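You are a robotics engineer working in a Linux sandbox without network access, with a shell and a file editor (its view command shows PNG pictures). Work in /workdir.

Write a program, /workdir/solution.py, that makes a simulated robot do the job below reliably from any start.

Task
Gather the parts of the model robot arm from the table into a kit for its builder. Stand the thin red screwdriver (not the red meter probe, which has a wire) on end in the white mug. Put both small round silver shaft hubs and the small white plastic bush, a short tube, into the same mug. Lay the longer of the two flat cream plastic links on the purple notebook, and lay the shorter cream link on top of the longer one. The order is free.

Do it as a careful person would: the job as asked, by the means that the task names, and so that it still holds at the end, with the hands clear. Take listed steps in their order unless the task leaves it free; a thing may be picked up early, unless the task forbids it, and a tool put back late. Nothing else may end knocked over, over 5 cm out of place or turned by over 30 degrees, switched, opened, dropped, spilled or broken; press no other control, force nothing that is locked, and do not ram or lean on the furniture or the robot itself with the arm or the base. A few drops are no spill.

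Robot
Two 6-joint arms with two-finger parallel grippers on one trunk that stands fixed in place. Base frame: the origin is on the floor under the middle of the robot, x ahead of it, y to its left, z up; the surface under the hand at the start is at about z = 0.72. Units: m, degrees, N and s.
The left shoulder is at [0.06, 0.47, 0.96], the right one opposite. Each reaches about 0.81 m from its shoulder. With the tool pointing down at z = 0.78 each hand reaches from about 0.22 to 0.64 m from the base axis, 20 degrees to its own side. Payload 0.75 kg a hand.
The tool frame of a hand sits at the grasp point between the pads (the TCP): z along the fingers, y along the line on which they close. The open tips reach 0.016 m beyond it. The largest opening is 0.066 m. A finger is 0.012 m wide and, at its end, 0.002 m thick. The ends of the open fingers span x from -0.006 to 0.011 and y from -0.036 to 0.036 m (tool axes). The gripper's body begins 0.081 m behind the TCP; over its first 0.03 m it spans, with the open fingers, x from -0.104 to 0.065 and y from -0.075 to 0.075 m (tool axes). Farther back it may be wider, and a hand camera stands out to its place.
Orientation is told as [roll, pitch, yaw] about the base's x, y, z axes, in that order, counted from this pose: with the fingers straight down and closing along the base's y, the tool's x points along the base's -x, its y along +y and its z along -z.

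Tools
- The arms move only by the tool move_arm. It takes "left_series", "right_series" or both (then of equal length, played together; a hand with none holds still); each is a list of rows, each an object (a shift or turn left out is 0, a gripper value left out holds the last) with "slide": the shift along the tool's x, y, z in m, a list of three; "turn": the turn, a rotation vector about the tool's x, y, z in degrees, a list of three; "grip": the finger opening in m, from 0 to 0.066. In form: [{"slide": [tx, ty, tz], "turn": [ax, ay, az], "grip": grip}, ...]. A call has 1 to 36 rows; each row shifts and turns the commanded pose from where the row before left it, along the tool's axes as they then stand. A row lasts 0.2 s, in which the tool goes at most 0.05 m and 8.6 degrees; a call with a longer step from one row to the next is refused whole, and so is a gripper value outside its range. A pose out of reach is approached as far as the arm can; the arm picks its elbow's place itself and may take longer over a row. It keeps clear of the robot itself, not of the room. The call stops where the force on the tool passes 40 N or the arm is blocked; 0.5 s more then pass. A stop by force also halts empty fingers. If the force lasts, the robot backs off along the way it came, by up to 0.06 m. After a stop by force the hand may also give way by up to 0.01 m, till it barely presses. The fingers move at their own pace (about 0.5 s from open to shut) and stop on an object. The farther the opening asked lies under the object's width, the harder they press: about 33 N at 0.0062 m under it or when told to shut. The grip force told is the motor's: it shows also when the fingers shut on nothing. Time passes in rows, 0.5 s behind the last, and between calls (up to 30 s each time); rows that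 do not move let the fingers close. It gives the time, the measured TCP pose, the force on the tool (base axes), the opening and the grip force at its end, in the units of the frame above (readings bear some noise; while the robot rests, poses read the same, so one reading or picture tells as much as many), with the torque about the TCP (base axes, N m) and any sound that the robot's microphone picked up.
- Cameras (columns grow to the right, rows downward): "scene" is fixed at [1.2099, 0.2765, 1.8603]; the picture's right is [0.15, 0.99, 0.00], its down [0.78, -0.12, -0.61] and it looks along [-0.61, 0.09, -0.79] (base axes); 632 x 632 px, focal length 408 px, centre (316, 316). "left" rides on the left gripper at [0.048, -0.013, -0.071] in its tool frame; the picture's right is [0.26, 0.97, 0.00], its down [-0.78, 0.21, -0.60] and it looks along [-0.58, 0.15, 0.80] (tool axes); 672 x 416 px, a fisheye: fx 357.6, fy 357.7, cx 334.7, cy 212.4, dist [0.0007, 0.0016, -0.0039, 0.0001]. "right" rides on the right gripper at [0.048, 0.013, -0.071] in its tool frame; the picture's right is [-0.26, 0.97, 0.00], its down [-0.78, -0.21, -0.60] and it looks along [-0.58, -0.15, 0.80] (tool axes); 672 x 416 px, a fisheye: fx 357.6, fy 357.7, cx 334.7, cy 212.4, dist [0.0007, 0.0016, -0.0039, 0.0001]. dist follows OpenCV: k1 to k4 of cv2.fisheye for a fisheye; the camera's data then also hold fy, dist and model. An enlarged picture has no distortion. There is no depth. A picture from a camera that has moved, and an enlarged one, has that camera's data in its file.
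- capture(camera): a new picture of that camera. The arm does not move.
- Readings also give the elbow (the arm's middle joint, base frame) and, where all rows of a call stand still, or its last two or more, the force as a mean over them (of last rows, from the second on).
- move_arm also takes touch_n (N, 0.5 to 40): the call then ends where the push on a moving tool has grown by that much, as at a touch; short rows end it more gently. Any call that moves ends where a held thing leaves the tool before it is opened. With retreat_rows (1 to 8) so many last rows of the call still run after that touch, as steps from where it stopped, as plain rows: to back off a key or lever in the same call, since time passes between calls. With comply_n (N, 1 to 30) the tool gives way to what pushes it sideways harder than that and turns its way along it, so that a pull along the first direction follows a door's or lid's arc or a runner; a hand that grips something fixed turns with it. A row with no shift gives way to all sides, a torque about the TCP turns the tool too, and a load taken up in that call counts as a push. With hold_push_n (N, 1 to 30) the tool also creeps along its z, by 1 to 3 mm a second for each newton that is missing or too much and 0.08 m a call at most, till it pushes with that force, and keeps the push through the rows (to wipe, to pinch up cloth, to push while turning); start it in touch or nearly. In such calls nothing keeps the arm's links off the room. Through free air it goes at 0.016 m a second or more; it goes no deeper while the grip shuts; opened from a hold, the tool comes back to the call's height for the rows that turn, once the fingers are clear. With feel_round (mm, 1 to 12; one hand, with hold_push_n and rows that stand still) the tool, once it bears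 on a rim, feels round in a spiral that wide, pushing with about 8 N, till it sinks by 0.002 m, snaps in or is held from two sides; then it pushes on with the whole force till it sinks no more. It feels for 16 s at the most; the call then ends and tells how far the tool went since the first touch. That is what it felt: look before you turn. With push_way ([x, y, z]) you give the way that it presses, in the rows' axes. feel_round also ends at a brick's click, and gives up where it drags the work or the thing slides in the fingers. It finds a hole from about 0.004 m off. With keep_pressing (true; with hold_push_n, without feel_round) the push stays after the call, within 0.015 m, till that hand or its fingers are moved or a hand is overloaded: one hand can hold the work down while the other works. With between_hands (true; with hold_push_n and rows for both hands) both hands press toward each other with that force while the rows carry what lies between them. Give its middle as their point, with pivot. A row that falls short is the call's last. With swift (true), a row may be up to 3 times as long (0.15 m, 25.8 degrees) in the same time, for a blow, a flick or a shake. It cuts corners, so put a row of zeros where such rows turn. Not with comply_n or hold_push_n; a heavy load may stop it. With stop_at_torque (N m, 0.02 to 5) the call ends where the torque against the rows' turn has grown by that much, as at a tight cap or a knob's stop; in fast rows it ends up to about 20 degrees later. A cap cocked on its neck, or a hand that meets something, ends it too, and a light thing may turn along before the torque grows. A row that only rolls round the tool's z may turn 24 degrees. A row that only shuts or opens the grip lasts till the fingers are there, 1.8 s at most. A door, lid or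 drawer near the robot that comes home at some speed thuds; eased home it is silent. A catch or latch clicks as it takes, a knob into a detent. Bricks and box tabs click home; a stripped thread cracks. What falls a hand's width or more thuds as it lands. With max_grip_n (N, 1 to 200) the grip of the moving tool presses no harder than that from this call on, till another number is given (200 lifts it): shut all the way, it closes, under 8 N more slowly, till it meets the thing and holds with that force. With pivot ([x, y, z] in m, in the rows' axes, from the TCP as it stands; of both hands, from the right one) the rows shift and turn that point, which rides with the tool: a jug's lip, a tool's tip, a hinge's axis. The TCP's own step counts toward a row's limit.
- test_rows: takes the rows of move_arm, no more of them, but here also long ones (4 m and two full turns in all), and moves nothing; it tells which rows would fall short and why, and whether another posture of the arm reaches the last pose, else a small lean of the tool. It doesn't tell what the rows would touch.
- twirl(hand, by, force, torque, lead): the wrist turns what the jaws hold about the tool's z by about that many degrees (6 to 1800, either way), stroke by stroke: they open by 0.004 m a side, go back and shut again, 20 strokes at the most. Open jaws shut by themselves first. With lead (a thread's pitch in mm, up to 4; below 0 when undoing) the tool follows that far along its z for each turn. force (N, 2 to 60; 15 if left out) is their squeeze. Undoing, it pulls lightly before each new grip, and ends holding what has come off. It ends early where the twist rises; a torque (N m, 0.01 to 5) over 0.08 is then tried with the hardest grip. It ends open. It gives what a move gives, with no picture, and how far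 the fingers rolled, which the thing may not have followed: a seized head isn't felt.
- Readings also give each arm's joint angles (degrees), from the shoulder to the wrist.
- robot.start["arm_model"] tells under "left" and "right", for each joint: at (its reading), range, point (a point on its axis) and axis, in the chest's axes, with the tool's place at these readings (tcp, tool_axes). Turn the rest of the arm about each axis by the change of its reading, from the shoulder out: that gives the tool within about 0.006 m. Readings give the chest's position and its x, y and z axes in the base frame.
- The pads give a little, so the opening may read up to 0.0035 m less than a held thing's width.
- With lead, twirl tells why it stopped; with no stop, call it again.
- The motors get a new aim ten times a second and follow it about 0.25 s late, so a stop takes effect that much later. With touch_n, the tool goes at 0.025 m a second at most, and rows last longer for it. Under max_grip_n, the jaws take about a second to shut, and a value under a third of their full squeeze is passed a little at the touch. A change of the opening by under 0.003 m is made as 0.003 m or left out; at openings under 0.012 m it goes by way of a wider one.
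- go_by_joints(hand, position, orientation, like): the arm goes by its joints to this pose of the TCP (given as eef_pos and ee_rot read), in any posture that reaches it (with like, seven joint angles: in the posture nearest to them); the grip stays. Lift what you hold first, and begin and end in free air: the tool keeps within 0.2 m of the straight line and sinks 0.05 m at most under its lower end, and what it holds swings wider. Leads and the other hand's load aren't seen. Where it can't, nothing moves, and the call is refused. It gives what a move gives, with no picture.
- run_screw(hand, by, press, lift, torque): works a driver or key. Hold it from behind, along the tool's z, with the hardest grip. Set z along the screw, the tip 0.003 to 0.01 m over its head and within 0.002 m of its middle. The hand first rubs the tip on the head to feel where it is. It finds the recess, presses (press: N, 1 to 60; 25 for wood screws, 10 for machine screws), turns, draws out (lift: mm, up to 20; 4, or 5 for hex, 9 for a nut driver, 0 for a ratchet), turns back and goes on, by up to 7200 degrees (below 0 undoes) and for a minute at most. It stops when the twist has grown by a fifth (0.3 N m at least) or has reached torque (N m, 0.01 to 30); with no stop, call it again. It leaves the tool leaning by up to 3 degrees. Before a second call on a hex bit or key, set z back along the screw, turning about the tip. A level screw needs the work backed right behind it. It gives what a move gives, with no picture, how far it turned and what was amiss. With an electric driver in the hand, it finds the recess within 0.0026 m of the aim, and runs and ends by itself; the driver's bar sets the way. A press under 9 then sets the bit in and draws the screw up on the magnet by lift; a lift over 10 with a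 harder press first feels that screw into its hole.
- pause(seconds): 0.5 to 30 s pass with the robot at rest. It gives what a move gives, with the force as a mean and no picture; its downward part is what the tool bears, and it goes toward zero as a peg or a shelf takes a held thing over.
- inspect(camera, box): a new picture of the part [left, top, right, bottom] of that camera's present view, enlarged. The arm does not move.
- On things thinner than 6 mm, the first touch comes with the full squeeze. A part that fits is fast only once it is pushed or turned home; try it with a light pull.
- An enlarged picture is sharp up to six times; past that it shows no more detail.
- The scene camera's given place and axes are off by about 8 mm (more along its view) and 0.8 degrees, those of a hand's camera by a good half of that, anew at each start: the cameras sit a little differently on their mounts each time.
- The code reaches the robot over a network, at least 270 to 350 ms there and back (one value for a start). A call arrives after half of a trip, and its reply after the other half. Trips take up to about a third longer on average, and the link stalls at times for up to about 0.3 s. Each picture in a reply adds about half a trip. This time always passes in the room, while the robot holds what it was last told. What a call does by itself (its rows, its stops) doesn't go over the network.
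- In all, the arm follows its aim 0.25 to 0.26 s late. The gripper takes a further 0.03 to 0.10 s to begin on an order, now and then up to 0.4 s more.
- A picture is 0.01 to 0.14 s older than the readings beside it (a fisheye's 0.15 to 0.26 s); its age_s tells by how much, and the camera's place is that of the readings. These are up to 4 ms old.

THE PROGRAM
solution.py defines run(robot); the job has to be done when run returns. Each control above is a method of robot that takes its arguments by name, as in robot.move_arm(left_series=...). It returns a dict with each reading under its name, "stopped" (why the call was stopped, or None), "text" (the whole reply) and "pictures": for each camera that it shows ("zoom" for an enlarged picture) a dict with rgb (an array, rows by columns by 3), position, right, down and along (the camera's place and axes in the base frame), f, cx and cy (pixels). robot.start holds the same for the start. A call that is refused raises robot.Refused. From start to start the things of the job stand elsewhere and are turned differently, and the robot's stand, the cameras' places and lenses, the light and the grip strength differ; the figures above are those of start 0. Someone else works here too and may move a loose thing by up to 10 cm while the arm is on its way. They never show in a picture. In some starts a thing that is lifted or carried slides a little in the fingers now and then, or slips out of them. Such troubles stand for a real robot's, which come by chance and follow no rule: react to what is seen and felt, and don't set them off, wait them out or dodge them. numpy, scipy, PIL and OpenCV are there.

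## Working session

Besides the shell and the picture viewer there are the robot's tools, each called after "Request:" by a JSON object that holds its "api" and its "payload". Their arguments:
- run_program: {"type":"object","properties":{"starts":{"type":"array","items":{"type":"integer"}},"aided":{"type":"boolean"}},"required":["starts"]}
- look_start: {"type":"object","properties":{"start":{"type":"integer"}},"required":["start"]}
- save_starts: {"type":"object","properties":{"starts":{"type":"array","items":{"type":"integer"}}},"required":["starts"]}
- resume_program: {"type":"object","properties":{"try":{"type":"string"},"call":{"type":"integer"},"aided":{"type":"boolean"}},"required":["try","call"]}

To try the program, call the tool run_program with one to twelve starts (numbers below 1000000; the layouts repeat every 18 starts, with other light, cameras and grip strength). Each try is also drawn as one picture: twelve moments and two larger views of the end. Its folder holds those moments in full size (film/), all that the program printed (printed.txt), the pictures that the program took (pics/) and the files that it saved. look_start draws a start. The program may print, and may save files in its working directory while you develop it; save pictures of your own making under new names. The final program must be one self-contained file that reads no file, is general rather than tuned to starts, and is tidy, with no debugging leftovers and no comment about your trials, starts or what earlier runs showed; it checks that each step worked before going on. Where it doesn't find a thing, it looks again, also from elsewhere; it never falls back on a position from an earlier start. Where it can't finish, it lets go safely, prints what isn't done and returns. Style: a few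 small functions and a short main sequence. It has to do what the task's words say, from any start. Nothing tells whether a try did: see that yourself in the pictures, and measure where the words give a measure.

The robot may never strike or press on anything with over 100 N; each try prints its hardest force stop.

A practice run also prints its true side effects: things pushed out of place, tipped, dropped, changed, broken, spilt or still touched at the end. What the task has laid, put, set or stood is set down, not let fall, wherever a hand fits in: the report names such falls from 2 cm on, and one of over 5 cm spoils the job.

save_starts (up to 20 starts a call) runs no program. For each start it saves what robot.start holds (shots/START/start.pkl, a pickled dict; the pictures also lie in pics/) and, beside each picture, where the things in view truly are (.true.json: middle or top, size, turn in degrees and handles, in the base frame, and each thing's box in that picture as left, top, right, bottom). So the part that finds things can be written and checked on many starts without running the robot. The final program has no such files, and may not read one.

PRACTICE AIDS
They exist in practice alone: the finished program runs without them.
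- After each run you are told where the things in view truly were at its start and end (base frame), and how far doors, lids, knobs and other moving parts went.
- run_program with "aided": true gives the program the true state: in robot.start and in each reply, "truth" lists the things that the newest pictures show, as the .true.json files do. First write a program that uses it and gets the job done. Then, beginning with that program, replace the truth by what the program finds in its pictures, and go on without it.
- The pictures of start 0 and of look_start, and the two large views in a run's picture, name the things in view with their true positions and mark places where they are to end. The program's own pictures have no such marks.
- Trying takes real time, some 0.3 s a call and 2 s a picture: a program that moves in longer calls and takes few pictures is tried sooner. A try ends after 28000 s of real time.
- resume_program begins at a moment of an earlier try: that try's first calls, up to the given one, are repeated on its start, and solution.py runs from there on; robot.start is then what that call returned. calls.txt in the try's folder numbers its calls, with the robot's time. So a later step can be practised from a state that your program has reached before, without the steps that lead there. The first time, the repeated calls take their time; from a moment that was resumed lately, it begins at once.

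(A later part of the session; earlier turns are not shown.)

```bash
cd /workdir; cat dev/p2_vision.py
```

```text
# ---- Finding things in a picture ----

LYING = np.array([0.01, 0.01, 0.01, 0.02, 0.02, 0.2])
GRIPPED = np.array([0.01, 0.002, 0.001, 0.02, 0.02, 0.04])


class View:
    """An enlarged picture with the camera's true place and the part that the hand hides."""

    def __init__(self, picture, origin, axes, in_the_way):
        self.rgb = picture['rgb'].astype(np.float32)
        self.f, self.centre = picture['f'], np.array([picture['cx'], picture['cy']])
        self.origin, self.axes = origin, axes
        self.clear = np.ones(self.rgb.shape[:2], np.float32)
        self.hide(in_the_way, int(self.f / 50))

    def hide(self, parts, margin):
        hidden = np.zeros(self.clear.shape, np.uint8)
        for points in parts:
            cv2.fillConvexPoly(hidden, cv2.convexHull(self.project(points).astype(np.int32)), 1)
        self.clear *= 1 - cv2.dilate(hidden, np.ones((3, 3)), iterations=margin)

    def project(self, points):
        v = (points - self.origin) @ self.axes
        return self.f * v[..., :2] / np.maximum(v[..., 2:], 0.005) + self.centre

    def ray(self, pixel):
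        return self.axes @ np.r_[(pixel - self.centre) / self.f, 1]

    def sample(self, pixels, blur):
        """Brightness, redness and blueness (logarithmic) at a grid of pixels, and which of them are in view."""
        pixels = pixels.astype(np.float32)
        smooth = cv2.GaussianBlur(self.rgb, (0, 0), max(blur, 0.6))
        r, g, b = cv2.split(np.log(cv2.remap(smooth, pixels, None, cv2.INTER_LINEAR, borderMode=cv2.BORDER_REPLICATE) + 8))
        return np.dstack([g / 2, r - g, b - g]), cv2.remap(self.clear, pixels, None, cv2.INTER_LINEAR) > 0.99

    def plan(self, middle, radius, grain):
        """The level square round a point as if seen from straight above."""
        steps = np.arange(-radius, radius, grain)
        grid = middle + np.dstack([*np.meshgrid(steps, steps), np.zeros((len(steps),) * 2)])
        return (grid, *self.sample(self.project(grid), 0.5 * grain * self.f / np.linalg.norm(middle - self.origin)))


def has_colour(tones, colour):
    red, blue = tones[..., 1], tones[..., 2]
    return {'pale': (red < 0.2) & (abs(blue) < 0.4), 'purple': (red > 0.05) & (blue > 0.28), 'red': red > 0.75,
            'yellow': (red < 0.33) & (blue < -0.42), 'wood': (red > 0.2) & (red < 0.7) & (abs(blue + 0.2) < 0.22)}[colour]


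def outline(points, project, count):
    """Evenly spaced points on the rim of a convex part as it is projected, and the rim's direction there."""
    flat = project(points)
    hull = cv2.convexHull(flat.astype(np.float32), returnPoints=False)[:, 0]
    hull = np.r_[hull, hull[0]]
    run = np.r_[0, np.cumsum(apart(flat[hull[1:]], flat[hull[:-1]]))]
    at = lambda s: np.stack([np.interp(s * run[-1] / count, run, c) for c in points[hull].T], axis=1)
    spots = np.arange(count) + 0.5
    return at(spots), unit(at(spots + 0.3) - at(spots - 0.3))


def rim(thing, project):
    """The outlines of all parts, with more points on the longer ones, and which points are of a hole."""
    lines = []
    for (own, _), (points, colour) in zip(SHAPES[thing.kind].parts, thing.parts()):
        count = int(10 + 350 * np.ptp(own, axis=0).max())
        lines.append((*outline(points, project, count), [colour == 'hole'] * count))
    return [np.concatenate(column) for column in zip(*lines)]


def candidates(view, kind, middle, radius):
    """Places and turns at which the edges and colours of a level thing match best."""
    shape = SHAPES[kind]
    half = int(np.hypot(*SIZES[kind][:2]) / shape.grain) + 3
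    grid, tones, seen = view.plan(middle + shape.level * UP, radius + half * shape.grain, shape.grain)
    slope = (cv2.Sobel(tones, -1, 1, 0) + 1j * cv2.Sobel(tones, -1, 0, 1)) / 8
    edges = seen * (slope ** 2).sum(2) / ((abs(slope) ** 2).sum(2) + 0.03 ** 2)
    colours = {c: seen * (has_colour(tones, c) - 0.5) for _, c in shape.parts if c not in (None, 'hole')}
    if not all((layer > 0).any() for layer in colours.values()):
        return []
    layers = np.dstack([edges.real, edges.imag, *colours.values()]).astype(np.float32)
    cell = lambda points: np.round((points - middle)[:, :2] / shape.grain).astype(np.int32) + half
    scores = []
    for yaw in shape.yaws:
        thing = Thing(kind, middle, turn(yaw))
        mask = np.zeros((2 * half + 1, 2 * half + 1, layers.shape[2]), np.float32)
        points, along, _ = rim(thing, lambda p: p[:, :2])
        double = (along[:, 0] + 1j * along[:, 1]) ** 2 / -len(points)
        np.add.at(mask[..., :2], tuple(cell(points).T[::-1]), np.c_[double.real, double.imag])
        for points, colour in thing.parts():
            if colour in colours:
                inside = cv2.fillConvexPoly(np.zeros(mask.shape[:2]), cv2.convexHull(cell(points)), 1)
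                around = cv2.dilate(inside, np.ones((7, 7))) - inside
                mask[..., 2 + list(colours).index(colour)] = (inside / inside.sum() - 0.5 * around / around.sum()) / len(colours)
        scores.append(cv2.matchTemplate(layers, mask, cv2.TM_CCORR))
    best, turns = np.max(scores, axis=0), np.argmax(scores, axis=0)
    peaks = np.argwhere((best == cv2.dilate(best, np.ones((half, half)))) & (best > 0.55))
    peaks = sorted(map(tuple, peaks), key=lambda peak: -best[peak])[:5]
    return [Thing(kind, grid[i + half, j + half] - shape.level * UP, turn(shape.yaws[turns[i, j]]), best[i, j]) for i, j in peaks]


def edge_search(view, thing, reach):
    """For each point of the thing's outline, the nearest strong edge across it, up to reach (m) away."""
    points, along, hole = rim(thing, view.project)
    pixels = view.project(points)
    across = unit(view.project(points + 0.001 * along) - pixels)[:, ::-1] * [1, -1]
    span = max(reach * view.f / np.linalg.norm(points.mean(0) - view.origin), 3)
    steps = np.linspace(-span, span, 25)
    tones, seen = view.sample(pixels[:, None] + steps[:, None] * across[:, None], span / 12)
    outward = tones[:, 4:] - tones[:, :-4]
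    contrast = np.where(hole[:, None], outward[..., 0], np.linalg.norm(outward, axis=2))
    best = (contrast * (1 - 0.5 * (steps[2:-2] / span) ** 2)).argmax(1)
    found = (contrast.max(1) > 0.025) & (best > 0) & (best < 20)
    return points, across, pixels + steps[best + 2, None] * across, found, seen.all(1)


def refine(view, thing, slack):
    """Shifts and turns the thing till its outline lies on the picture's edges; slack is how far it may (m, rad)."""
    pivot, change = SHAPES[thing.kind].level * UP, np.zeros(6)
    scale = np.linalg.norm(thing.place(pivot) - view.origin) / view.f
    fitted = thing

    def moved(x):
        shift, spin = np.split(x * slack, 2)
        axes = thing.axes @ Rotation.from_rotvec(spin).as_matrix()
        return thing._replace(at=thing.at + thing.axes @ (pivot + shift) - axes @ pivot, axes=axes)

    for reach in SHAPES[thing.kind].grain * np.array([3, 2, 1.2, 0.8]):
        points, across, edge, found, seen = edge_search(view, fitted, reach)
        local, use = (points - fitted.at) @ fitted.axes, found & seen
        gaps = lambda x: ((view.project(moved(x).place(local)) - edge) * across).sum(1) * scale
        change = least_squares(lambda x: np.r_[gaps(x)[use] / (reach / 4), x], change, loss='soft_l1', max_nfev=6).x
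        fitted = moved(change)
    on_edge = use & (abs(gaps(change)) < max(0.45 * reach, 1.2 * scale))
    return fitted, on_edge.sum() / max(seen.sum(), 1), seen.mean()


def colour_match(view, thing):
    """The least share of a part that has its colour, and the greatest share of a part's surroundings that has it too."""
    inside, around = [1.0], [0.0]
    for points, colour in thing.parts():
        if colour not in (None, 'hole'):
            edge, along = outline(points, view.project, 32)
            within = [edge + k * (edge.mean(0) - edge) for k in (0.2, 0.35, 0.5)]
            beyond = [edge + k * unit(np.cross(along, edge - view.origin)) for k in (0.002, 0.004)]
            for spots, shares in ((within, inside), (beyond, around)):
                tones, seen = view.sample(view.project(np.array(spots)), 0.6)
                shares += [has_colour(tones, colour)[seen].mean()] if seen.any() else []
    return min(inside), max(around)


def recognise(view, kinds, middle, radius):
    """The things of these kinds within radius of middle, best first; of two at one place only the better stays."""
    fits, things = [], []
    for kind in kinds:
        for guess in candidates(view, kind, middle, radius):
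            thing, edges, seen = refine(view, guess, LYING)
            inside, around = colour_match(view, thing)
            score = (edges + min(guess.score / max(seen, 0.5) / 1.4, 1)) / 2 * inside * (1 - around / 2)
            likely = -0.04 < thing.at[2] - TABLE < (0.027 if kind == 'long link' else 0.05)
            if seen > (0.45 if kind == 'notebook' else 0.6) and edges > 0.55 and score > 0.68 and likely:
                fits.append(thing._replace(score=score * min(seen + 0.2, 1)))
    for thing in sorted(fits, key=lambda t: -t.score):
        rivals = [t for t in things if (t.kind == 'notebook') == (thing.kind == 'notebook')]
        if not any(t.covers(thing.at) or thing.covers(t.at) for t in rivals):
            things.append(thing)
    return things


def confirm(view, thing):
    """The thing as it is seen where it is expected; itself where the picture tells nothing; None if it has gone."""
    fits = [refine(view, guess, LYING) for guess in [thing] + candidates(view, thing.kind, thing.at, 0.012)[:1]]
    fit, edges, seen = max(fits, key=lambda f: f[1])
    DBG('confirm', thing.kind, 'e%.2f s%.2f' % (edges, seen), np.round(colour_match(view, fit), 2), np.round((fit.at - thing.at) * 1e3, 1))
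    colour = colour_match(view, fit)[0]
    if (edges > 0.65 and seen > 0.4 and colour > 0.75 or edges > 0.8 and seen > 0.12 and colour > 0.5) and abs(fit.at[2] - thing.at[2]) < 0.012:
        return fit._replace(score=edges)
    inside, around = colour_match(view, thing)
    return thing if inside > 0.85 and (around < 0.2 or thing.kind != 'notebook') else None


def find_held(view, held):
    """Where a thing lies in the fingers, as it may have slid or swivelled between the pads."""
    at, axes = view.tool
    best = 0.6, held
    for swivel, slide in itertools.product((0, -8, 8, -16, 16, -25, 25), (0, -0.007, 0.007, -0.014, 0.014, -0.021, 0.021)):
        spin, unlikely = turn(0, swivel), abs(swivel) / 150 + abs(slide) * 2
        if best[0] < min(1 - unlikely, 0.85):
            guess = Thing(held.kind, at + axes @ (PAD + spin @ (held.place([slide, 0, 0]) - PAD)), axes @ spin @ held.axes)
            fit, edges, seen = refine(view, guess, GRIPPED)
            if edges - unlikely > best[0] and seen > 0.2:
                best = edges - unlikely, in_hand(fit, at, axes)
    DBG('held', held.kind, 'e%.2f' % best[0], np.round((best[1].at - held.at) @ held.axes * 1e3, 1), np.round(Rotation.from_matrix(held.axes.T @ best[1].axes).as_rotvec(degrees=True), 1))
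    return best[1]
```

```bash
cd /workdir; cat dev/p3_hand.py
```

```text
# ---- The arms ----

class Pose(namedtuple('Pose', 'at yaw pitch')):
    """A place of the grasp point; with a pitch above 0 the fingers point to the camera's side."""

    @property
    def axes(self):
        return turn(self.yaw, self.pitch) * [-1, 1, -1]

    @staticmethod
    def of(at, axes):
        yaw = np.degrees(np.arctan2(-axes[0, 1], axes[1, 1]))
        fingers = axes[:, 2] @ turn(yaw)
        return Pose(at, yaw, np.degrees(np.arctan2(-fingers[0], -fingers[2])))

    def shifted(self, by):
        return self._replace(at=self.at + by)

    def raised(self, height):
        return self.shifted(max(height - self.at[2], 0) * UP)

    def backed(self, height):
        """The pose so much higher on the way in, which slants a little with the fingers."""
        return self.shifted(height * (UP - 0.3 * self.axes[:, 2] * [1, 1, 0]))


Frame = namedtuple('Frame', 'at axes')
Posture = namedtuple('Posture', 'directions points fold margin yaw')


class Slipped(Exception):
    """The held thing has left the fingers."""


def displaced(at, axes, by):
    return at + by[:3], Rotation.from_rotvec(by[3:]).as_matrix() @ axes


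def finger_parts(gap):
    sections = [(0, 2, -3, 8), (22, 12, -10, 14), (49, 25, -19, 23), (66, 28, -26, 29)]
    finger = np.array([(x, 500 * gap + y, 16 - back) for back, thick, *xs in sections for x in xs for y in (0, thick)])
    return [finger / 1000, finger / 1000 * [1, -1, 1]]


class Hand:
    """An arm and its camera. Each joint's reading is off by an angle, which it learns from what it sees."""
    UPPER, FORE, WRIST = 0.3058, 0.3001, 0.1997

    def __init__(self, robot, name, side):
        self.robot, self.name, self.side = robot, name, side
        self.shoulder = np.array([0.06, 0.47 * side, 0.96])
        self.reading, self.lens = robot.start, robot.start['pictures'][name]
        self.offsets, self.eye_error = np.zeros(6), np.zeros(3)
        self.sightings, self.held = [], None
        self.start_afresh()
        at, axes = self.as_read()
        self.eye = (self.lens['position'] - at) @ axes
        self.optics = axes.T @ np.transpose([self.lens[k] for k in ('right', 'down', 'along')])

    def read(self, what):
        return self.reading[f'{self.name}_{what}']

    def posture(self, at, axes):
        """The joints' axes, a point on each, the elbow's fold, the degrees left to a limit, and the unwound yaw.

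        An arm that is too straight counts as a limit: its joints' friction then reads as a large force.
        """
        wrist = at - self.WRIST * axes[:, 2]
        span, out = np.linalg.norm(wrist - self.shoulder), unit((wrist - self.shoulder) * [1, 1, 0])
        half = np.arccos(min((self.UPPER ** 2 + span ** 2 - self.FORE ** 2) / (2 * self.UPPER * span), 1))
        rise = np.arcsin((wrist - self.shoulder)[2] / span) + half
        elbow = self.shoulder + self.UPPER * (np.cos(rise) * out + np.sin(rise) * UP)
        fore, level = unit(wrist - elbow), np.array([-out[1], out[0], 0])
        hinge = unit(np.cross(fore, axes[:, 2]))
        rise, half, bend, roll, bearing = np.degrees([
            rise, half, np.arccos(fore @ axes[:, 2]), np.arctan2(-hinge @ axes[:, 0], hinge @ axes[:, 1]), np.arctan2(out[1], out[0])])
        return Posture(np.array([UP, level, level, fore, hinge, axes[:, 2]]), np.array([self.shoulder] * 2 + [elbow] + [wrist] * 3),
                       half, min(rise - 12, half - 20, 70 - half, bend - 20, 118 - bend, 165 - abs(roll)), bearing + roll)

    def leverage(self, at, axes):
        """How the grasp point shifts and turns with each joint."""
        directions, points = self.posture(at, axes)[:2]
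        return np.c_[np.cross(directions, at - points), directions]

    def margin(self, pose):
        return self.posture(pose.at, pose.axes).margin

    def corrected(self, at, axes):
        return displaced(at, axes, self.offsets @ self.leverage(at, axes))

    def as_read(self):
        return np.array(self.read('eef_pos')), Rotation.from_euler('xyz', self.read('ee_rot'), degrees=True).as_matrix() * [-1, 1, -1]

    def measured(self):
        return self.corrected(*self.as_read())

    def drawn_in(self, pose):
        """The pose, nearer to the shoulder if the arm would be too straight there."""
        reach = pose.at - self.WRIST * pose.axes[:, 2] - self.shoulder
        return pose.shifted(min(np.sqrt(0.56 ** 2 - reach[2] ** 2) - apart(reach, UP), 0) * unit(reach * [1, 1, 0]))

    def route(self, start, goal, pace=0.035):
        """Close steps between two poses; the wrist goes straight, so that all of them are within reach."""
        start, goal = self.unwound(start), self.unwound(goal)
        first, last = (np.r_[p.at - self.WRIST * p.axes[:, 2], p.pitch * turn(p.yaw)[:, 1], p.yaw] for p in (start, goal))
        folding = self.posture(start.at, start.axes).fold - self.posture(goal.at, goal.axes).fold
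        count = int(max(np.linalg.norm((last - first)[:3]) / pace, np.linalg.norm((last - first)[3:]) / 7.5, abs(folding) / 2.5)) + 1
        steps = []
        for way in np.linspace(first, last, count + 1)[1:]:
            axes = Rotation.from_rotvec(way[3:6], degrees=True).as_matrix() @ Pose(0, way[6], 0).axes
            steps.append(Frame(way[:3] + self.WRIST * axes[:, 2], axes))
        return steps

    def rows_to(self, pose):
        near = displaced(pose.at, pose.axes, -self.offsets @ self.leverage(pose.at, pose.axes))
        at, axes = displaced(pose.at, pose.axes, -self.offsets @ self.leverage(*near) - self.lag)
        was_at, was_axes = self.command
        spin = Rotation.from_matrix(was_axes.T @ axes).as_rotvec()
        count = int(max(np.linalg.norm(at - was_at) / 0.049, np.degrees(np.linalg.norm(spin)) / 8.4)) + 1
        self.command = at, axes
        return [{'slide': Rotation.from_rotvec(-spin * k / count).apply((at - was_at) @ was_axes / count).tolist(),
                 'turn': np.degrees(spin / count).tolist()} for k in range(count)]

    def play(self, rows):
        self.reading = self.robot.move_arm(**{f'{self.name}_series': rows})
        return not self.reading['stopped']

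    def move(self, *poses, pace=0.035):
        """Goes through the poses; False if it was stopped or fell short, and then the aim is where the hand is."""
        steps = [step for start, goal in zip((self.aim, *poses), poses) for step in self.route(start, goal, pace)]
        rows, self.aim = [row for step in steps for row in self.rows_to(step)], self.unwound(poses[-1])
        arrived = all(self.play(rows[i:i + 36]) for i in range(0, len(rows), 36)) and np.linalg.norm(self.miss()[:3]) < 0.04
        if not arrived:
            DBG('STOP', self.name, str(self.reading['stopped'])[:70], np.round(self.miss() * 1e3, 1), self.read('joint angles'))
            self.start_afresh()
        if self.held and (self.read('finger_gap') if arrived else self.grip(0)) < 0.003:
            raise Slipped
        return arrived

    def start_afresh(self):
        self.command, self.lag = self.as_read(), np.zeros(6)
        self.aim = self.unwound(Pose.of(*self.measured()))

    def unwound(self, pose):
        """The same pose with the yaw that the wrist can reach without passing its stop."""
        yaw = self.posture(pose.at, pose.axes).yaw
        return pose._replace(yaw=yaw + wrap(pose.yaw - yaw))

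    def miss(self):
        at, axes = self.measured()
        return np.r_[at - self.aim.at, Rotation.from_matrix(axes @ self.aim.axes.T).as_rotvec()]

    def sink(self, pose):
        """Comes down slowly to a pose, and takes what friction holds the hand off it into account from then on."""
        arrived = self.move(pose, pace=0.008)
        if arrived:
            self.lag = self.lag + self.miss()
        return arrived

    def lower(self, pose):
        """Sinks to a pose in short stages, until something holds it up; returns how far above the pose it is."""
        for height in np.arange(0.015, self.aim.at[2] - pose.at[2] - 0.008, 0.02)[::-1]:
            lag = self.lag
            if not self.sink(pose.backed(height)) or self.miss()[2] > 0.007:
                self.lag = lag
                break
            DBG('  stage', height, np.round(self.miss() * 1e3, 1))
        else:
            self.move(pose, pace=0.005)
        return self.measured()[0][2] - pose.at[2]

    def grip(self, opening):
        self.play([{'grip': opening}, {}])
        return self.read('finger_gap')

    def viewpoint(self, point, distance, lean, yaw):
        """A pose, turned near to yaw, from which the point is seen past the fingers along a line that leans so much."""
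        aside = self.held is not None and 'link' in self.held.kind
        sight = unit(np.array([-0.2, 0.5 * self.side, 0.85] if aside else [-0.36 if self.held is None else -0.25, 0.1 * self.side, 0.92]))
        poses = []
        for change, pitch in itertools.product(range(-180, 180, 15), range(-20, 31, 5)):
            axes = Pose(point, yaw + change, pitch).axes
            pose = Pose(point - axes @ (distance * sight + self.eye), yaw + change, pitch)
            poses.append((apart(axes @ sight, lean) + abs(change) / 900, pose))
        return next((pose for _, pose in sorted(poses, key=lambda p: p[0]) if pose.at[0] > 0.24 and self.margin(pose) > 1), None)

    def picture(self, point, half):
        """An enlarged picture of the square of so many pixels round a point."""
        at, axes = self.measured()
        sight = unit(((point - at) @ axes - self.eye - self.eye_error) @ self.optics)
        middle = self.lens['f'] * np.arccos(sight[2]) * unit(sight[:2]) + [self.lens['cx'], self.lens['cy']]
        middle = np.clip(middle, half, np.array(self.lens['rgb'].shape[1::-1]) - half)
        return self.enlarged([int(v) for v in (*(middle - half), *(middle + half))])

    def enlarged(self, box):
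        reply = self.robot.inspect(camera=self.name, box=box)
        RECORD(self, reply)
        return reply['pictures']['zoom']

    def view(self, picture, hide_held=True):
        axes = np.transpose([picture[k] for k in ('right', 'down', 'along')]) @ self.optics.T
        as_read = picture['position'] - axes @ self.eye, axes
        at, axes = self.corrected(*as_read)
        parts = finger_parts(self.read('finger_gap')) + [p for p, _ in (self.held.parts() if self.held and hide_held else [])]
        view = View(picture, at + axes @ (self.eye + self.eye_error), axes @ self.optics, [at + p @ axes.T for p in parts])
        view.tool, view.as_read = (at, axes), as_read
        return view

    def note(self, view, thing, label):
        """Keeps a sighting of a thing that stands on the table; all those with one label may be of one place."""
        level = SHAPES[thing.kind].level
        (at, axes), (read_at, read_axes) = view.tool, view.as_read
        eye, sight = (view.origin - at) @ axes, (thing.at + level * thing.axes[:, 2] - view.origin) @ axes
        self.sightings.append((label, read_at, read_axes @ eye, read_axes @ sight, TABLE + level, self.leverage(read_at, read_axes)))

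    def learn(self):
        """The joint offsets with which things keep their places and sizes from one view to the next."""
        labels, at, eye, sight, height, leverage = map(np.array, zip(*self.sightings))
        first, second = np.nonzero(np.triu(labels[:, None] == labels, 1))
        far = np.linalg.norm(sight, axis=1)

        def places(offsets):
            error = offsets @ leverage
            spin = Rotation.from_rotvec(error[:, 3:])
            origin, ray = at + error[:, :3] + spin.apply(eye), spin.apply(sight)
            stretch = (height - origin[:, 2]) / ray[:, 2]
            return (origin + stretch[:, None] * ray)[:, :2], stretch - 1, error[:, :3].mean(0)

        def misfit(offsets):
            spots, stretch, shift = places(offsets)
            return np.r_[(weights[:, None] * (spots[first] - spots[second])).ravel(), stretch * size_weights, shift / 0.005,
                         offsets / np.radians([1.5, 0.7, 0.7, 3.5, 1.5, 3])]

        for doubt in (0.02, 0.01, 0.005, 0.003):
            spots, stretch, _ = places(self.offsets)
            weights = 1 / (1 + (apart(spots[first], spots[second]) / doubt) ** 2) / (0.002 + 0.003 * (far[first] + far[second]))
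            size_weights = 1 / (1 + (stretch / (10 * doubt)) ** 2) / 0.015
            self.offsets = least_squares(misfit, self.offsets, max_nfev=8).x

    def find_fingertips(self, pictures):
        """Works out how the camera sits from the open fingers, which stay dark in all of the pictures."""
        view = self.view(pictures[0])
        at, axes = view.tool
        light = np.max([cv2.medianBlur(p['rgb'].max(2), 5) for p in pictures], axis=0)
        corners = np.array([(0.008, s * self.read('finger_gap') / 2, 0.016) for s in (1, -1)])
        rows, cols = np.indices(light.shape)
        found = []
        for corner, (u, v) in zip(corners, view.project(at + corners @ axes.T)):
            near = np.hypot(cols - u, rows - v) < 0.13 * view.f
            dark = near & (light < np.percentile(light[near], [3, 75]).mean())
            dark = cv2.morphologyEx(dark.astype(np.uint8), cv2.MORPH_OPEN, np.ones((3, 3)))
            _, labels, stats, _ = cv2.connectedComponentsWithStats(dark)
            spots = np.argwhere(labels == 1 + stats[1:, 4].argmax())[:, ::-1]
            found.append(spots[(spots @ [-0.6 * np.sign(corner[1]), -1]).argmax()])
        fit = least_squares(lambda e: np.r_[(view.project(at + (corners - e) @ axes.T) - found).ravel(), e / 0.005], np.zeros(3))
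        self.eye_error = self.eye_error + fit.x
```

```bash
cd /workdir; cat dev/p4_plan.py
```

```text
# ---- Choosing grasps ----

Grip = namedtuple('Grip', 'along turns tips width opening')
GRIPS = {
    'hub': Grip([0], range(0, 360, 30), 0.003, 0.02, 0.04),
    'bush': Grip([0], [0, 180], 0.006, 0.021, 0.04),
    'long link': Grip([-0.012, -0.027, 0.003], [0, 180], 0.002, 0.038, 0.06),
    'short link': Grip([-0.009, -0.024, 0.006], [0, 180], 0.002, 0.038, 0.06),
    'screwdriver': Grip([-0.03, -0.055], [0, 180], 0.001, 0.012, 0.034),
}
PAD = np.array([0.002, 0, 0.011])
BODY = np.vstack([block((-20, 20), range(-75, 76, 30), [-81]), block((-60, -105), (-45, 0, 45), [-96]), block([-115], (-45, 0, 45), [-118]),
                  block([54], (-30, 0, 30), [-68]), block([65], (-30, 0, 30), (-79, -110))])
ROBOT_FRONT, ROBOT_TOP = 0.19, 0.86
YAWS = range(0, 360, 15)


def in_hand(thing, at, axes):
    """The thing in the tool's frame."""
    return thing._replace(at=(thing.at - at) @ axes, axes=axes.T @ thing.axes)


def pose_for(held, at, axes):
    """Where the tool has to be for the held thing to be at this place."""
    pose = Pose.of(at, axes @ held.axes.T)
    return pose.shifted(-pose.axes @ held.at)


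def holds(kind):
    """The ways to hold a thing that lies flat, each with a cost for being slanted or off its middle."""
    grip = GRIPS[kind]
    for along, yaw, pitch in itertools.product(grip.along, grip.turns, range(-40, 41, 10)):
        axes = Pose(0, yaw, pitch).axes
        lowest = (np.vstack(finger_parts(0)) @ axes[2]).min()
        at = np.r_[[along, 0] - axes[:2] @ PAD, grip.tips - lowest]
        yield ((pitch - 5) / (30 if pitch > 0 else 22)) ** 2 + (along != grip.along[0]), in_hand(Thing(kind, np.zeros(3), np.eye(3)), at, axes)


def clearance(pose, points, things):
    """The least room between these points of the hand and the things or the robot."""
    points = pose.at + points @ pose.axes.T
    room = [np.maximum(points[:, 0] - ROBOT_FRONT - 0.015, points[:, 2] - ROBOT_TOP)]
    for thing in things:
        if apart(thing.at, pose.at) < 0.35:
            room.append(thing.distance(points))
            if thing.kind == 'mug':
                room.append(np.maximum(np.maximum(apart(points, thing.at) - 0.077, points[:, 2] - TABLE - 0.085), 0.004))
    return np.min(room)


def strain(hand, pose, opening, things):
    """A cost that grows as a pose nears the arm's limits or other things."""
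    margin = min(hand.margin(pose), hand.margin(pose.backed(0.05)))
    if margin < -3:
        return np.inf
    room = clearance(pose, np.vstack([BODY, *finger_parts(opening)]), things)
    return (max(3 - margin, 0) / 2) ** 2 + (max(0.012 - room, 0) / 0.005) ** 2


def best_placing(hand, held, placings, things):
    opening = GRIPS[held.kind].width + 0.01
    options = [(cost + strain(hand, pose, opening, things) + abs(wrap(pose.yaw - hand.aim.yaw)) / 500, pose) for cost, pose in placings(held)]
    return min(options, key=lambda option: option[0], default=(np.inf, None))


def picking(hand, held, thing, things):
    return strain(hand, pose_for(held, thing.at, thing.axes), GRIPS[thing.kind].opening, things)


def plan_direct(hand, thing, ways, placings, things, beside_goal):
    """The cost and the hold with which this hand best takes the thing to its goal."""
    best = np.inf, None
    for cost, held in sorted(((c + picking(hand, h, thing, things), h) for c, h in ways), key=lambda o: o[0]):
        if cost < best[0]:
            best = min(best, (cost + best_placing(hand, held, placings, beside_goal)[0], held), key=lambda o: o[0])
    return best


def plan_relay(giver, taker, thing, ways, spots, placings, things, beside_goal):
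    """The cost, the hold and the spot at which one hand best lays the thing down for the other."""
    gives = [(cost + picking(giver, held, thing, things), held) for cost, held in ways]
    takes = [(cost + best_placing(taker, held, placings, beside_goal)[0], held) for cost, held in ways]
    gives, takes = (sorted((o for o in options if o[0] < np.inf), key=lambda o: o[0])[:14] for options in (gives, takes))
    best = np.inf, None, None
    for spot in spots if gives and takes else []:
        onward = min(cost + picking(taker, held, spot, things) for cost, held in takes) + spot.score
        if onward + gives[0][0] < best[0]:
            best = min([best] + [(onward + cost + picking(giver, held, spot, things), held, spot) for cost, held in gives], key=lambda o: o[0])
    return best


def lying(at, yaws):
    """Placings that lay the held thing flat; yaws are (cost, yaw) pairs, and at gives the place for a yaw."""
    return lambda held: [(cost, pose_for(held, at(yaw), turn(yaw))) for cost, yaw in yaws]


def into_mug(mug):
    """The fingers as deep in the mug as they fit."""
    return lambda held: [(0, Pose(mug.at + turn(yaw) @ [PAD[0], 0, 0.072 + GRIPS[held.kind].tips], yaw, 0)) for yaw in range(0, 360, 30)]


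def upright_in(mug):
    """The screwdriver's tip on the mug's bottom and its handle leaning close to the rim."""
    def placings(held):
        if (held.axes.T @ -held.at)[0] > -0.045:
            return []
        ways = [(mug.at + turn(yaw) @ [-0.016, 0, 0.005], turn(yaw, 83.5)) for yaw in YAWS]
        poses = [pose_for(held, tip - axes @ [0.0725, 0, 0.006], axes) for tip, axes in ways]
        return [((pose.pitch / 45) ** 4, pose) for pose in poses if abs(pose.pitch) < 58]
    return placings


def on_notebook(notebook):
    at = notebook.at + SIZES['notebook'][2] * UP
    return lying(lambda yaw: at, [(0.3 * np.cos(np.radians(yaw)) ** 2, notebook.yaw + yaw) for yaw in YAWS])


def on_link(link):
    """The short link balanced on the long one's boss, if it can be then along the long one."""
    boss = link.place([-0.0475, 0, 0.017])
    return lying(lambda yaw: boss + turn(yaw) @ [0.009, 0, 0], [(abs(wrap(yaw)) / 40, link.yaw + yaw) for yaw in YAWS])
```

```bash
cd /workdir; cat dev/p5_job.py; cat dev/debug.py
```

```text
# ---- Looking round and doing the job ----

SURVEY = [(0.32, 0.40), (0.48, 0.40), (0.48, 0.24), (0.32, 0.24), (0.32, 0.08), (0.48, 0.08)]
FARTHER = [(0.40, -0.04), (0.40, 0.16), (0.40, 0.32), (0.36, 0.54), (0.52, 0.54), (0.60, 0.36), (0.58, 0.18)]
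LEANS = [(0.08, 0), (0.02, 0.3), (0.02, -0.3)]
GRID = np.dstack([*np.meshgrid(np.arange(0.2, 0.6, 0.005), np.arange(-0.3, 0.3, 0.005), indexing='ij'), np.full((80, 120), TABLE)])
SMALL, LINKS = ('hub', 'bush'), ('long link', 'short link')
GOALS = {'hub': ('mug', into_mug), 'bush': ('mug', into_mug), 'screwdriver': ('mug', upright_in),
         'long link': ('notebook', on_notebook), 'short link': ('long link', on_link)}
TRIES = 12


class NotFound(Exception):
    """A thing is seen nowhere."""


class Bench:
    """The two hands and what they know of the table."""

    def __init__(self, robot):
        self.hands = [Hand(robot, 'right', -1), Hand(robot, 'left', 1)]
        self.things, self.tall, self.doubted, self.handled = [], [], [], Counter()
        self.holds = {kind: list(holds(kind)) for kind in GRIPS}
        self.bare = np.zeros(GRID.shape[:2], bool)
        self.busy = self.hands[1]

    def other(self, hand):
        return self.hands[hand is self.hands[0]]

    def known(self, kind):
        return max((t for t in self.things if t.kind == kind), key=lambda t: t.score, default=None)

    def forget(self, thing, score=np.inf):
        """Drops the sightings of its kind at this thing's place and, where there is only one such thing, the poorer ones elsewhere."""
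        self.things = [t for t in self.things if t.kind != thing.kind or apart(t.at, thing.at) > 0.025 and (t.kind == 'hub' or t.score > score)]

    def remember(self, hand, view, thing):
        """Sets a sighting down on what it lies on, keeps it and returns it."""
        notebook = self.known('notebook')
        floor = TABLE
        if notebook and thing.kind not in ('notebook', 'mug') and notebook.covers(thing.at):
            floor += SIZES['notebook'][2]
        if thing.kind in LINKS and thing.at[2] - floor > 0.003 + 0.015 * np.linalg.norm(thing.at - view.origin):
            floor = thing.at[2]
        if floor == TABLE:
            hand.note(view, thing, f'{thing.kind} {self.handled[thing.kind]}')
        level = SHAPES[thing.kind].level
        ray = thing.at + level * thing.axes[:, 2] - view.origin
        thing = thing._replace(at=view.origin + ray * (floor + level - view.origin[2]) / ray[2] - level * UP, axes=turn(thing.yaw))
        self.forget(thing, thing.score + 0.05 if np.linalg.norm(ray) > 0.33 else np.inf)
        self.things.append(thing)
        self.bare |= thing.distance(GRID) < 0.015
        return thing

    def park(self, hand):
        self.travel(hand, Pose(np.array([0.3, 0.42 * hand.side, 1.03]), 0, 0))

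    def travel(self, hand, goal):
        """Goes to the goal over the things on the way, and no higher than needed; the other hand makes room first."""
        if self.busy is not hand:
            self.park(self.busy)
            self.busy = hand
        points = np.vstack([BODY, *finger_parts(hand.read('finger_gap')), *(p for p, _ in (hand.held.parts() if hand.held else []))])
        clear = lambda step: clearance(step, points, self.things + self.tall) > 0.03 and step.at[2] + (points @ step.axes[2]).min() > TABLE + 0.05
        for pace in (0.035, 0.02, 0.01):
            for height in np.arange(TABLE + 0.08, 1.03, 0.02):
                way = [hand.drawn_in(pose.raised(height)) for pose in (hand.aim, goal)]
                if all(map(clear, [way[0], *hand.route(*way)])):
                    break
            if hand.move(*way, goal, pace=pace):
                return True
        return False

    def take_picture(self, hand, point, distance, lean=LEANS[0], yaw=None):
        pose = hand.viewpoint(point, distance, lean, hand.aim.yaw if yaw is None else yaw)
        if pose is None:
            return None
        if hand.held is None and hand.read('finger_gap') < 0.06:
            hand.grip(0.066)
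        self.travel(hand, pose)
        if hand.held is None:
            return hand.enlarged([185, 0, 485, 300]) if distance > 0.3 else hand.picture(point, 150)
        return hand.picture(point, 190)

    def study(self, hand, picture, kinds, height=TABLE):
        """Keeps and returns the things of these kinds that a picture shows within reach and outside the mug."""
        view = hand.view(picture)
        ray = view.ray(np.array(view.clear.shape) / 2)
        middle = view.origin + ray * (height - view.origin[2]) / min(ray[2], -0.3)
        tones, seen = view.sample(view.project(GRID), 2)
        self.bare |= seen & has_colour(tones, 'wood')
        found = []
        for thing in sorted(recognise(view, kinds, middle, 0.55 * np.linalg.norm(middle - view.origin)), key=lambda t: t.kind in GRIPS):
            mug, far = self.known('mug'), min(apart(h.shoulder, thing.at) for h in self.hands) > 0.69
            if thing.kind not in GRIPS or not (far or mug and mug.covers(thing.at)):
                found.append(self.remember(hand, view, thing))
        return found

    def survey(self):
        for hand in self.hands:
            pictures = [self.take_picture(hand, np.array([x, hand.side * y, TABLE]), 0.38) for x, y in SURVEY]
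            pictures = [picture for picture in pictures if picture]
            hand.find_fingertips(pictures)
            before = list(self.things), self.bare.copy()
            for _ in range(2):
                self.things, self.bare, hand.sightings = list(before[0]), before[1].copy(), []
                for picture in pictures:
                    self.study(hand, picture, SHAPES)
                hand.learn()
            DBG(hand.name, 'eye', np.round(hand.eye_error * 1e3, 1), 'offsets', np.round(np.degrees(hand.offsets), 1))
        DBG('known', *(f'{t.kind} {np.round(t.at[:2], 3)} {t.score:.2f};' for t in self.things))

    def look_for(self, hand, kind, point, distance, lean=LEANS[0], yaw=None, expected=None):
        """The thing of this kind nearest to the point, as the hand sees it now."""
        picture = self.take_picture(hand, point, distance, lean, yaw)
        if picture is None:
            return None
        seen = expected and confirm(hand.view(picture), expected)
        if seen and seen is not expected and seen.score > 0.85:
            found = [self.remember(hand, hand.view(picture), seen)]
        else:
            kinds = LINKS if kind in LINKS else SMALL if kind in SMALL else [kind]
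            found = [t for t in self.study(hand, picture, kinds, min(point[2], TABLE + 0.03) if kind != 'mug' else TABLE) if t.kind == kind]
        if found:
            hand.learn()
        return min(found, key=lambda t: apart(t.at, point), default=None)

    def search(self, kind, hands, near):
        """Looks round the place where a thing was last, from several sides, and then all over the table."""
        spots = [(hand, np.array([x, hand.side * y, TABLE])) for hand in hands for x, y in SURVEY + FARTHER]
        spots.sort(key=lambda spot: (spot[0] is not hands[0], apart(spot[1], near)))
        looks = [(lean, (hands[0], np.r_[near[:2], TABLE])) for lean in LEANS] + list(itertools.product(LEANS, spots))
        for lean, (hand, point) in looks:
            DBG('search', kind, hand.name, np.round(point[:2], 2))
            if thing := self.look_for(hand, kind, point, 0.36, lean):
                return thing
        raise NotFound(kind)

    def find(self, kind):
        return self.known(kind) or self.search(kind, self.hands, np.array([0.4, -0.2]))

    def look_again(self, hand, thing, yaw=None):
        """The thing as this hand sees it now, or as it is found after a search."""
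        self.forget(thing)
        distance = {'notebook': 0.36, 'mug': 0.28}.get(thing.kind, 0.25)
        seen = self.look_for(hand, thing.kind, thing.at + SHAPES[thing.kind].level * UP, distance, yaw=yaw, expected=thing)
        return seen or self.search(thing.kind, [hand] if hand.held else [hand, self.other(hand)], thing.at)

    def free_spots(self, thing):
        """Places between the arms where the thing can lie on the bare table, clear of all else."""
        others = [t for t in self.things if t is not thing]
        free = cv2.distanceTransform(cv2.morphologyEx(self.bare.astype(np.uint8), cv2.MORPH_CLOSE, np.ones((3, 3))), cv2.DIST_L2, 3) * 0.005
        free = np.min([free] + [t.distance(GRID) for t in others], axis=0)
        spine = np.outer(np.linspace(-1, 1, 7), [max(SIZES[thing.kind][0] - SIZES[thing.kind][1], 0), 0, 0])
        spots = []
        for x, y, yaw in itertools.product(np.arange(0.28, 0.47, 0.02), np.arange(-0.12, 0.13, 0.03), range(0, 360, 30)):
            spot = Thing(thing.kind, np.array([x, y, TABLE]), turn(yaw))
            cells = np.round((spot.place(spine) - GRID[0, 0])[:, :2] / 0.005).astype(int)
            room = free[tuple(cells.T)].min() - SIZES[thing.kind][1]
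            if room > 0.004:
                spots.append(spot._replace(score=(max(0.03 - room, 0) / 0.012) ** 2))
        return sorted(spots, key=lambda s: s.score + 5 * abs(s.at[1]))[:150]

    def plan(self, hands, thing, target):
        """The hand, its hold, and the spot to lay the thing on first if no hand can take it all the way."""
        ways, placings = self.holds[thing.kind], GOALS[thing.kind][1](target)
        others = [t for t in self.things if t is not thing]
        beside_goal = [t for t in others if t.kind not in (target.kind, 'notebook')]
        plans = [(*plan_direct(hand, thing, ways, placings, others, beside_goal), None, hand) for hand in hands]
        if min(plan[0] for plan in plans) > 6:
            for giver in hands:
                cost, held, spot = plan_relay(giver, self.other(giver), thing, ways, self.free_spots(thing), placings, others, beside_goal)
                plans.append((cost + 2, held, spot, giver))
        cost, held, spot, hand = min(plans, key=lambda plan: plan[0])
        DBG('plan', thing.kind, np.round(thing.at, 3), round(thing.yaw), [round(float(p[0]), 1) for p in plans], hand.name, spot and (np.round(spot.at[:2], 2), round(spot.yaw)))
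        return (hand, held, spot) if cost < np.inf else None

    def glance(self, hand, thing):
        """The thing as it is seen from close by, or None if it seems to have gone; at one place that is believed once only."""
        picture = hand.picture(thing.place(SHAPES[thing.kind].level * UP), 110 if thing.kind in SMALL else 200)
        if hand.held and hand.held.kind not in SMALL:
            hand.held = find_held(hand.view(picture, hide_held=False), hand.held)
        if hand.held and hand.held.kind == thing.kind:
            return thing
        view = hand.view(picture)
        seen = confirm(view, thing)
        if seen is None and not any(t.kind == thing.kind and apart(t.at, thing.at) < 0.012 for t in self.doubted):
            DBG('DOUBT', thing.kind)
            self.doubted.append(thing)
            return None
        return thing if seen is None or seen is thing else self.remember(hand, view, seen)

    def hover(self, hand, pose, thing):
        return self.glance(hand, thing) if self.travel(hand, pose.backed(0.025)) and hand.sink(pose) else None

    def pick(self, hand, thing, held):
        grip = GRIPS[thing.kind]
        hand.grip(grip.opening)
        thing = self.hover(hand, pose_for(held, thing.at, thing.axes).backed(0.04), thing)
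        if thing is None:
            return False
        pose = pose_for(held, thing.at, thing.axes)
        above = hand.lower(pose)
        at, axes = hand.measured()
        DBG('pick', thing.kind, 'yaw %.0f pitch %.0f' % (pose.yaw, pose.pitch), 'miss', np.round((at - pose.at) @ turn(pose.yaw) * 1e3, 1))
        self.handled[thing.kind] += 1
        if above < 0.004 and abs(hand.grip(0) - grip.width) < 0.007:
            hand.held = held._replace(at=in_hand(thing, at, axes).at * [1, 0, 1])
            self.forget(thing)
        else:
            DBG('MISSED', above, hand.read('finger_gap'))
            self.holds[thing.kind] = [(cost + (way is held), way) for cost, way in self.holds[thing.kind]]
            hand.grip(grip.opening)
        hand.move(hand.aim.backed(0.04), pace=0.02)
        return hand.held is not None

    def set_down(self, hand, target, placings_on):
        """Brings the held thing over its goal, checks that the target is still there, and lowers it; True if it is down."""
        height = (0.06 if hand.held.kind in SMALL else 0.12) if target.kind == 'mug' else 0.04
        refused = []

        def choose(place):
            placings = lambda held: [(cost + 9 * sum(abs(wrap(pose.yaw - yaw)) < 40 for yaw in refused), pose) for cost, pose in placings_on(place)(held)]
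            return best_placing(hand, hand.held, placings, [t for t in self.things if t.kind not in (target.kind, 'notebook')])[1]

        for _ in range(5):
            pose = choose(target)
            if pose is None:
                return False
            seen = self.hover(hand, pose.backed(height), target)
            if seen and (pose := choose(seen)) and apart(pose.backed(height).at, hand.aim.at) < 0.02 and abs(wrap(pose.yaw - hand.aim.yaw)) < 12:
                above = hand.lower(pose)
                DBG('place', hand.held.kind, 'yaw %.0f pitch %.0f' % (pose.yaw, pose.pitch), 'miss', np.round((hand.measured()[0] - pose.at) * 1e3, 1), hand.read('finger_gap'))
                if above < 0.01 + 0.005 * len(refused) and (target.kind != 'mug' or self.glance(hand, seen)):
                    return True
                refused.append(pose.yaw)
                hand.move(pose.backed(height), pace=0.02)
                seen = None
            target = seen or (target if target.kind == hand.held.kind else self.look_again(hand, target))
        return False

    def let_go(self, hand):
        """Opens the fingers a little, draws them out, and returns the thing where it was left."""
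        held, (at, axes) = hand.held, hand.measured()
        hand.held = None
        hand.grip(GRIPS[held.kind].width + (0.003 if held.kind in SMALL else 0.016))
        hand.move(hand.aim.backed(0.06), pace=0.02)
        return Thing(held.kind, at + axes @ held.at, turn(Thing(held.kind, at, axes @ held.axes).yaw), 1.0)

    def lay_at(self, hand, spot):
        if not self.set_down(hand, spot, lambda s: lying(lambda yaw: s.at, [(0, s.yaw)])):
            pose = pose_for(hand.held, spot.at, spot.axes)
            self.travel(hand, pose.backed(0.04))
            hand.lower(pose)
        self.things.append(self.let_go(hand))

    def carry(self, hand, thing, target, spot):
        """Takes the held thing to its goal; else lays it on the spot, or back. True if it was let go at its goal."""
        try:
            if spot is None and self.set_down(hand, target, GOALS[thing.kind][1]):
                left = self.let_go(hand)
                if thing.kind in LINKS:
                    self.things.append(left)
                return True
        except NotFound:
            pass
        self.lay_at(hand, spot or thing)
        return False

    def bring(self, kind):
        """One try at taking a thing to its goal, or to a spot for the other hand; True if it was let go at its goal."""
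        expected, target = self.find(kind), self.find(GOALS[kind][0])
        plan = self.plan(self.hands, expected, target)
        if plan is None:
            self.look_again(min(self.hands, key=lambda hand: apart(hand.shoulder, expected.at)), expected)
            return False
        hand, held, spot = plan
        if spot is None:
            was, target = target, self.look_again(hand, target)
            if self.busy is not hand or apart(was.at, target.at) > 0.025:
                return False
        thing = self.look_again(hand, expected, pose_for(held, expected.at, expected.axes).yaw)
        plan = self.busy is hand and apart(thing.at, expected.at) < 0.025 and self.plan([hand], thing, target)
        try:
            return bool(plan) and self.pick(hand, thing, plan[1]) and self.carry(hand, thing, target, plan[2])
        except Slipped:
            place, hand.held = hand.measured()[0], None
            DBG('SLIPPED', kind, np.round(place, 3))
            self.things.append(Thing(kind, np.r_[place[:2], TABLE], np.eye(3), 1.0))
            return False

    def long_link_lies(self):
        link, notebook = self.find('long link'), self.find('notebook')
        ends = link.place(np.outer([-0.05, 0.05], [1, 0, 0]))
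        return all(notebook.covers(end) for end in ends) and abs(link.at[2] - TABLE - SIZES['notebook'][2]) < 0.008

    def short_link_lies(self):
        balance, boss = self.find('short link').place([-0.009, 0, 0]), self.find('long link').place([-0.0475, 0, 0.017])
        DBG('balance', np.round((balance - boss) * 1e3, 1))
        return apart(balance, boss) < 0.011 and abs(balance[2] - boss[2]) < 0.008

    def screwdriver_stands(self):
        """Whether the red handle is seen in the mouth of the mug."""
        hand = self.busy
        self.tall = [self.known('mug')._replace(at=self.known('mug').at + 0.06 * UP)]
        picture = self.take_picture(hand, self.known('mug').at + 0.095 * UP, 0.29)
        if not picture:
            return False
        mug = (self.study(hand, picture, ['mug']) or [self.known('mug')])[0]
        grid, tones, seen = hand.view(picture).plan(mug.at + 0.095 * UP, 0.045, 0.001)
        red = (seen & has_colour(tones, 'red') & (apart(grid, mug.at) < 0.042)).sum()
        DBG('red', red)
        return red > 40


def put_in_mug(bench, kind):
    return any(bench.bring(kind) and (kind in SMALL or bench.screwdriver_stands()) for _ in range(TRIES))


def stack_links(bench):
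    for _ in range(2 * TRIES):
        if not bench.long_link_lies():
            if bench.bring('long link'):
                bench.look_again(bench.busy, bench.known('notebook'))
                bench.look_again(bench.busy, bench.known('long link'))
        elif bench.short_link_lies():
            return True
        elif bench.bring('short link'):
            bench.look_again(bench.busy, bench.known('short link'))
    return False


def run(robot):
    bench = Bench(robot)
    bench.survey()
    undone = []
    for step in ('hub', 'hub', 'bush', 'links', 'screwdriver'):
        try:
            if not (stack_links(bench) if step == 'links' else put_in_mug(bench, step)):
                undone.append(step)
        except NotFound as missing:
            undone.append(f'{step} (no {missing} seen)')
    bench.park(bench.busy)
    print('Not done: ' + ', '.join(undone) if undone else 'The kit is complete.')

import pickle
LOG=[]; LINES=[]
def DBG(*a): LINES.append('[%d] '%len(LOG)+' '.join(map(str,a)))
def RECORD(hand,reply):
    p=dict(reply['pictures']['zoom']); p['rgb']=cv2.imencode('.jpg',p['rgb'],[1,96])[1]
    LOG.append(dict(hand=hand.name,pic=p,truth=reply.get('truth'),read={k:v for k,v in hand.reading.items() if k not in('pictures','text','truth')},offsets=hand.offsets.copy(),eye=hand.eye_error.copy(),held=hand.held and tuple(hand.held),aim=tuple(hand.aim)))
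_run=run
def run(robot):
    try: _run(robot)
    except Exception:
        import traceback; DBG(traceback.format_exc()); print(traceback.format_exc()[-600:])
    open('dbg.txt','w').write('\n'.join(LINES)+'\n')
    st=dict(robot.start); pickle.dump(dict(log=LOG,start=st),open('log2.pkl','wb'))
```

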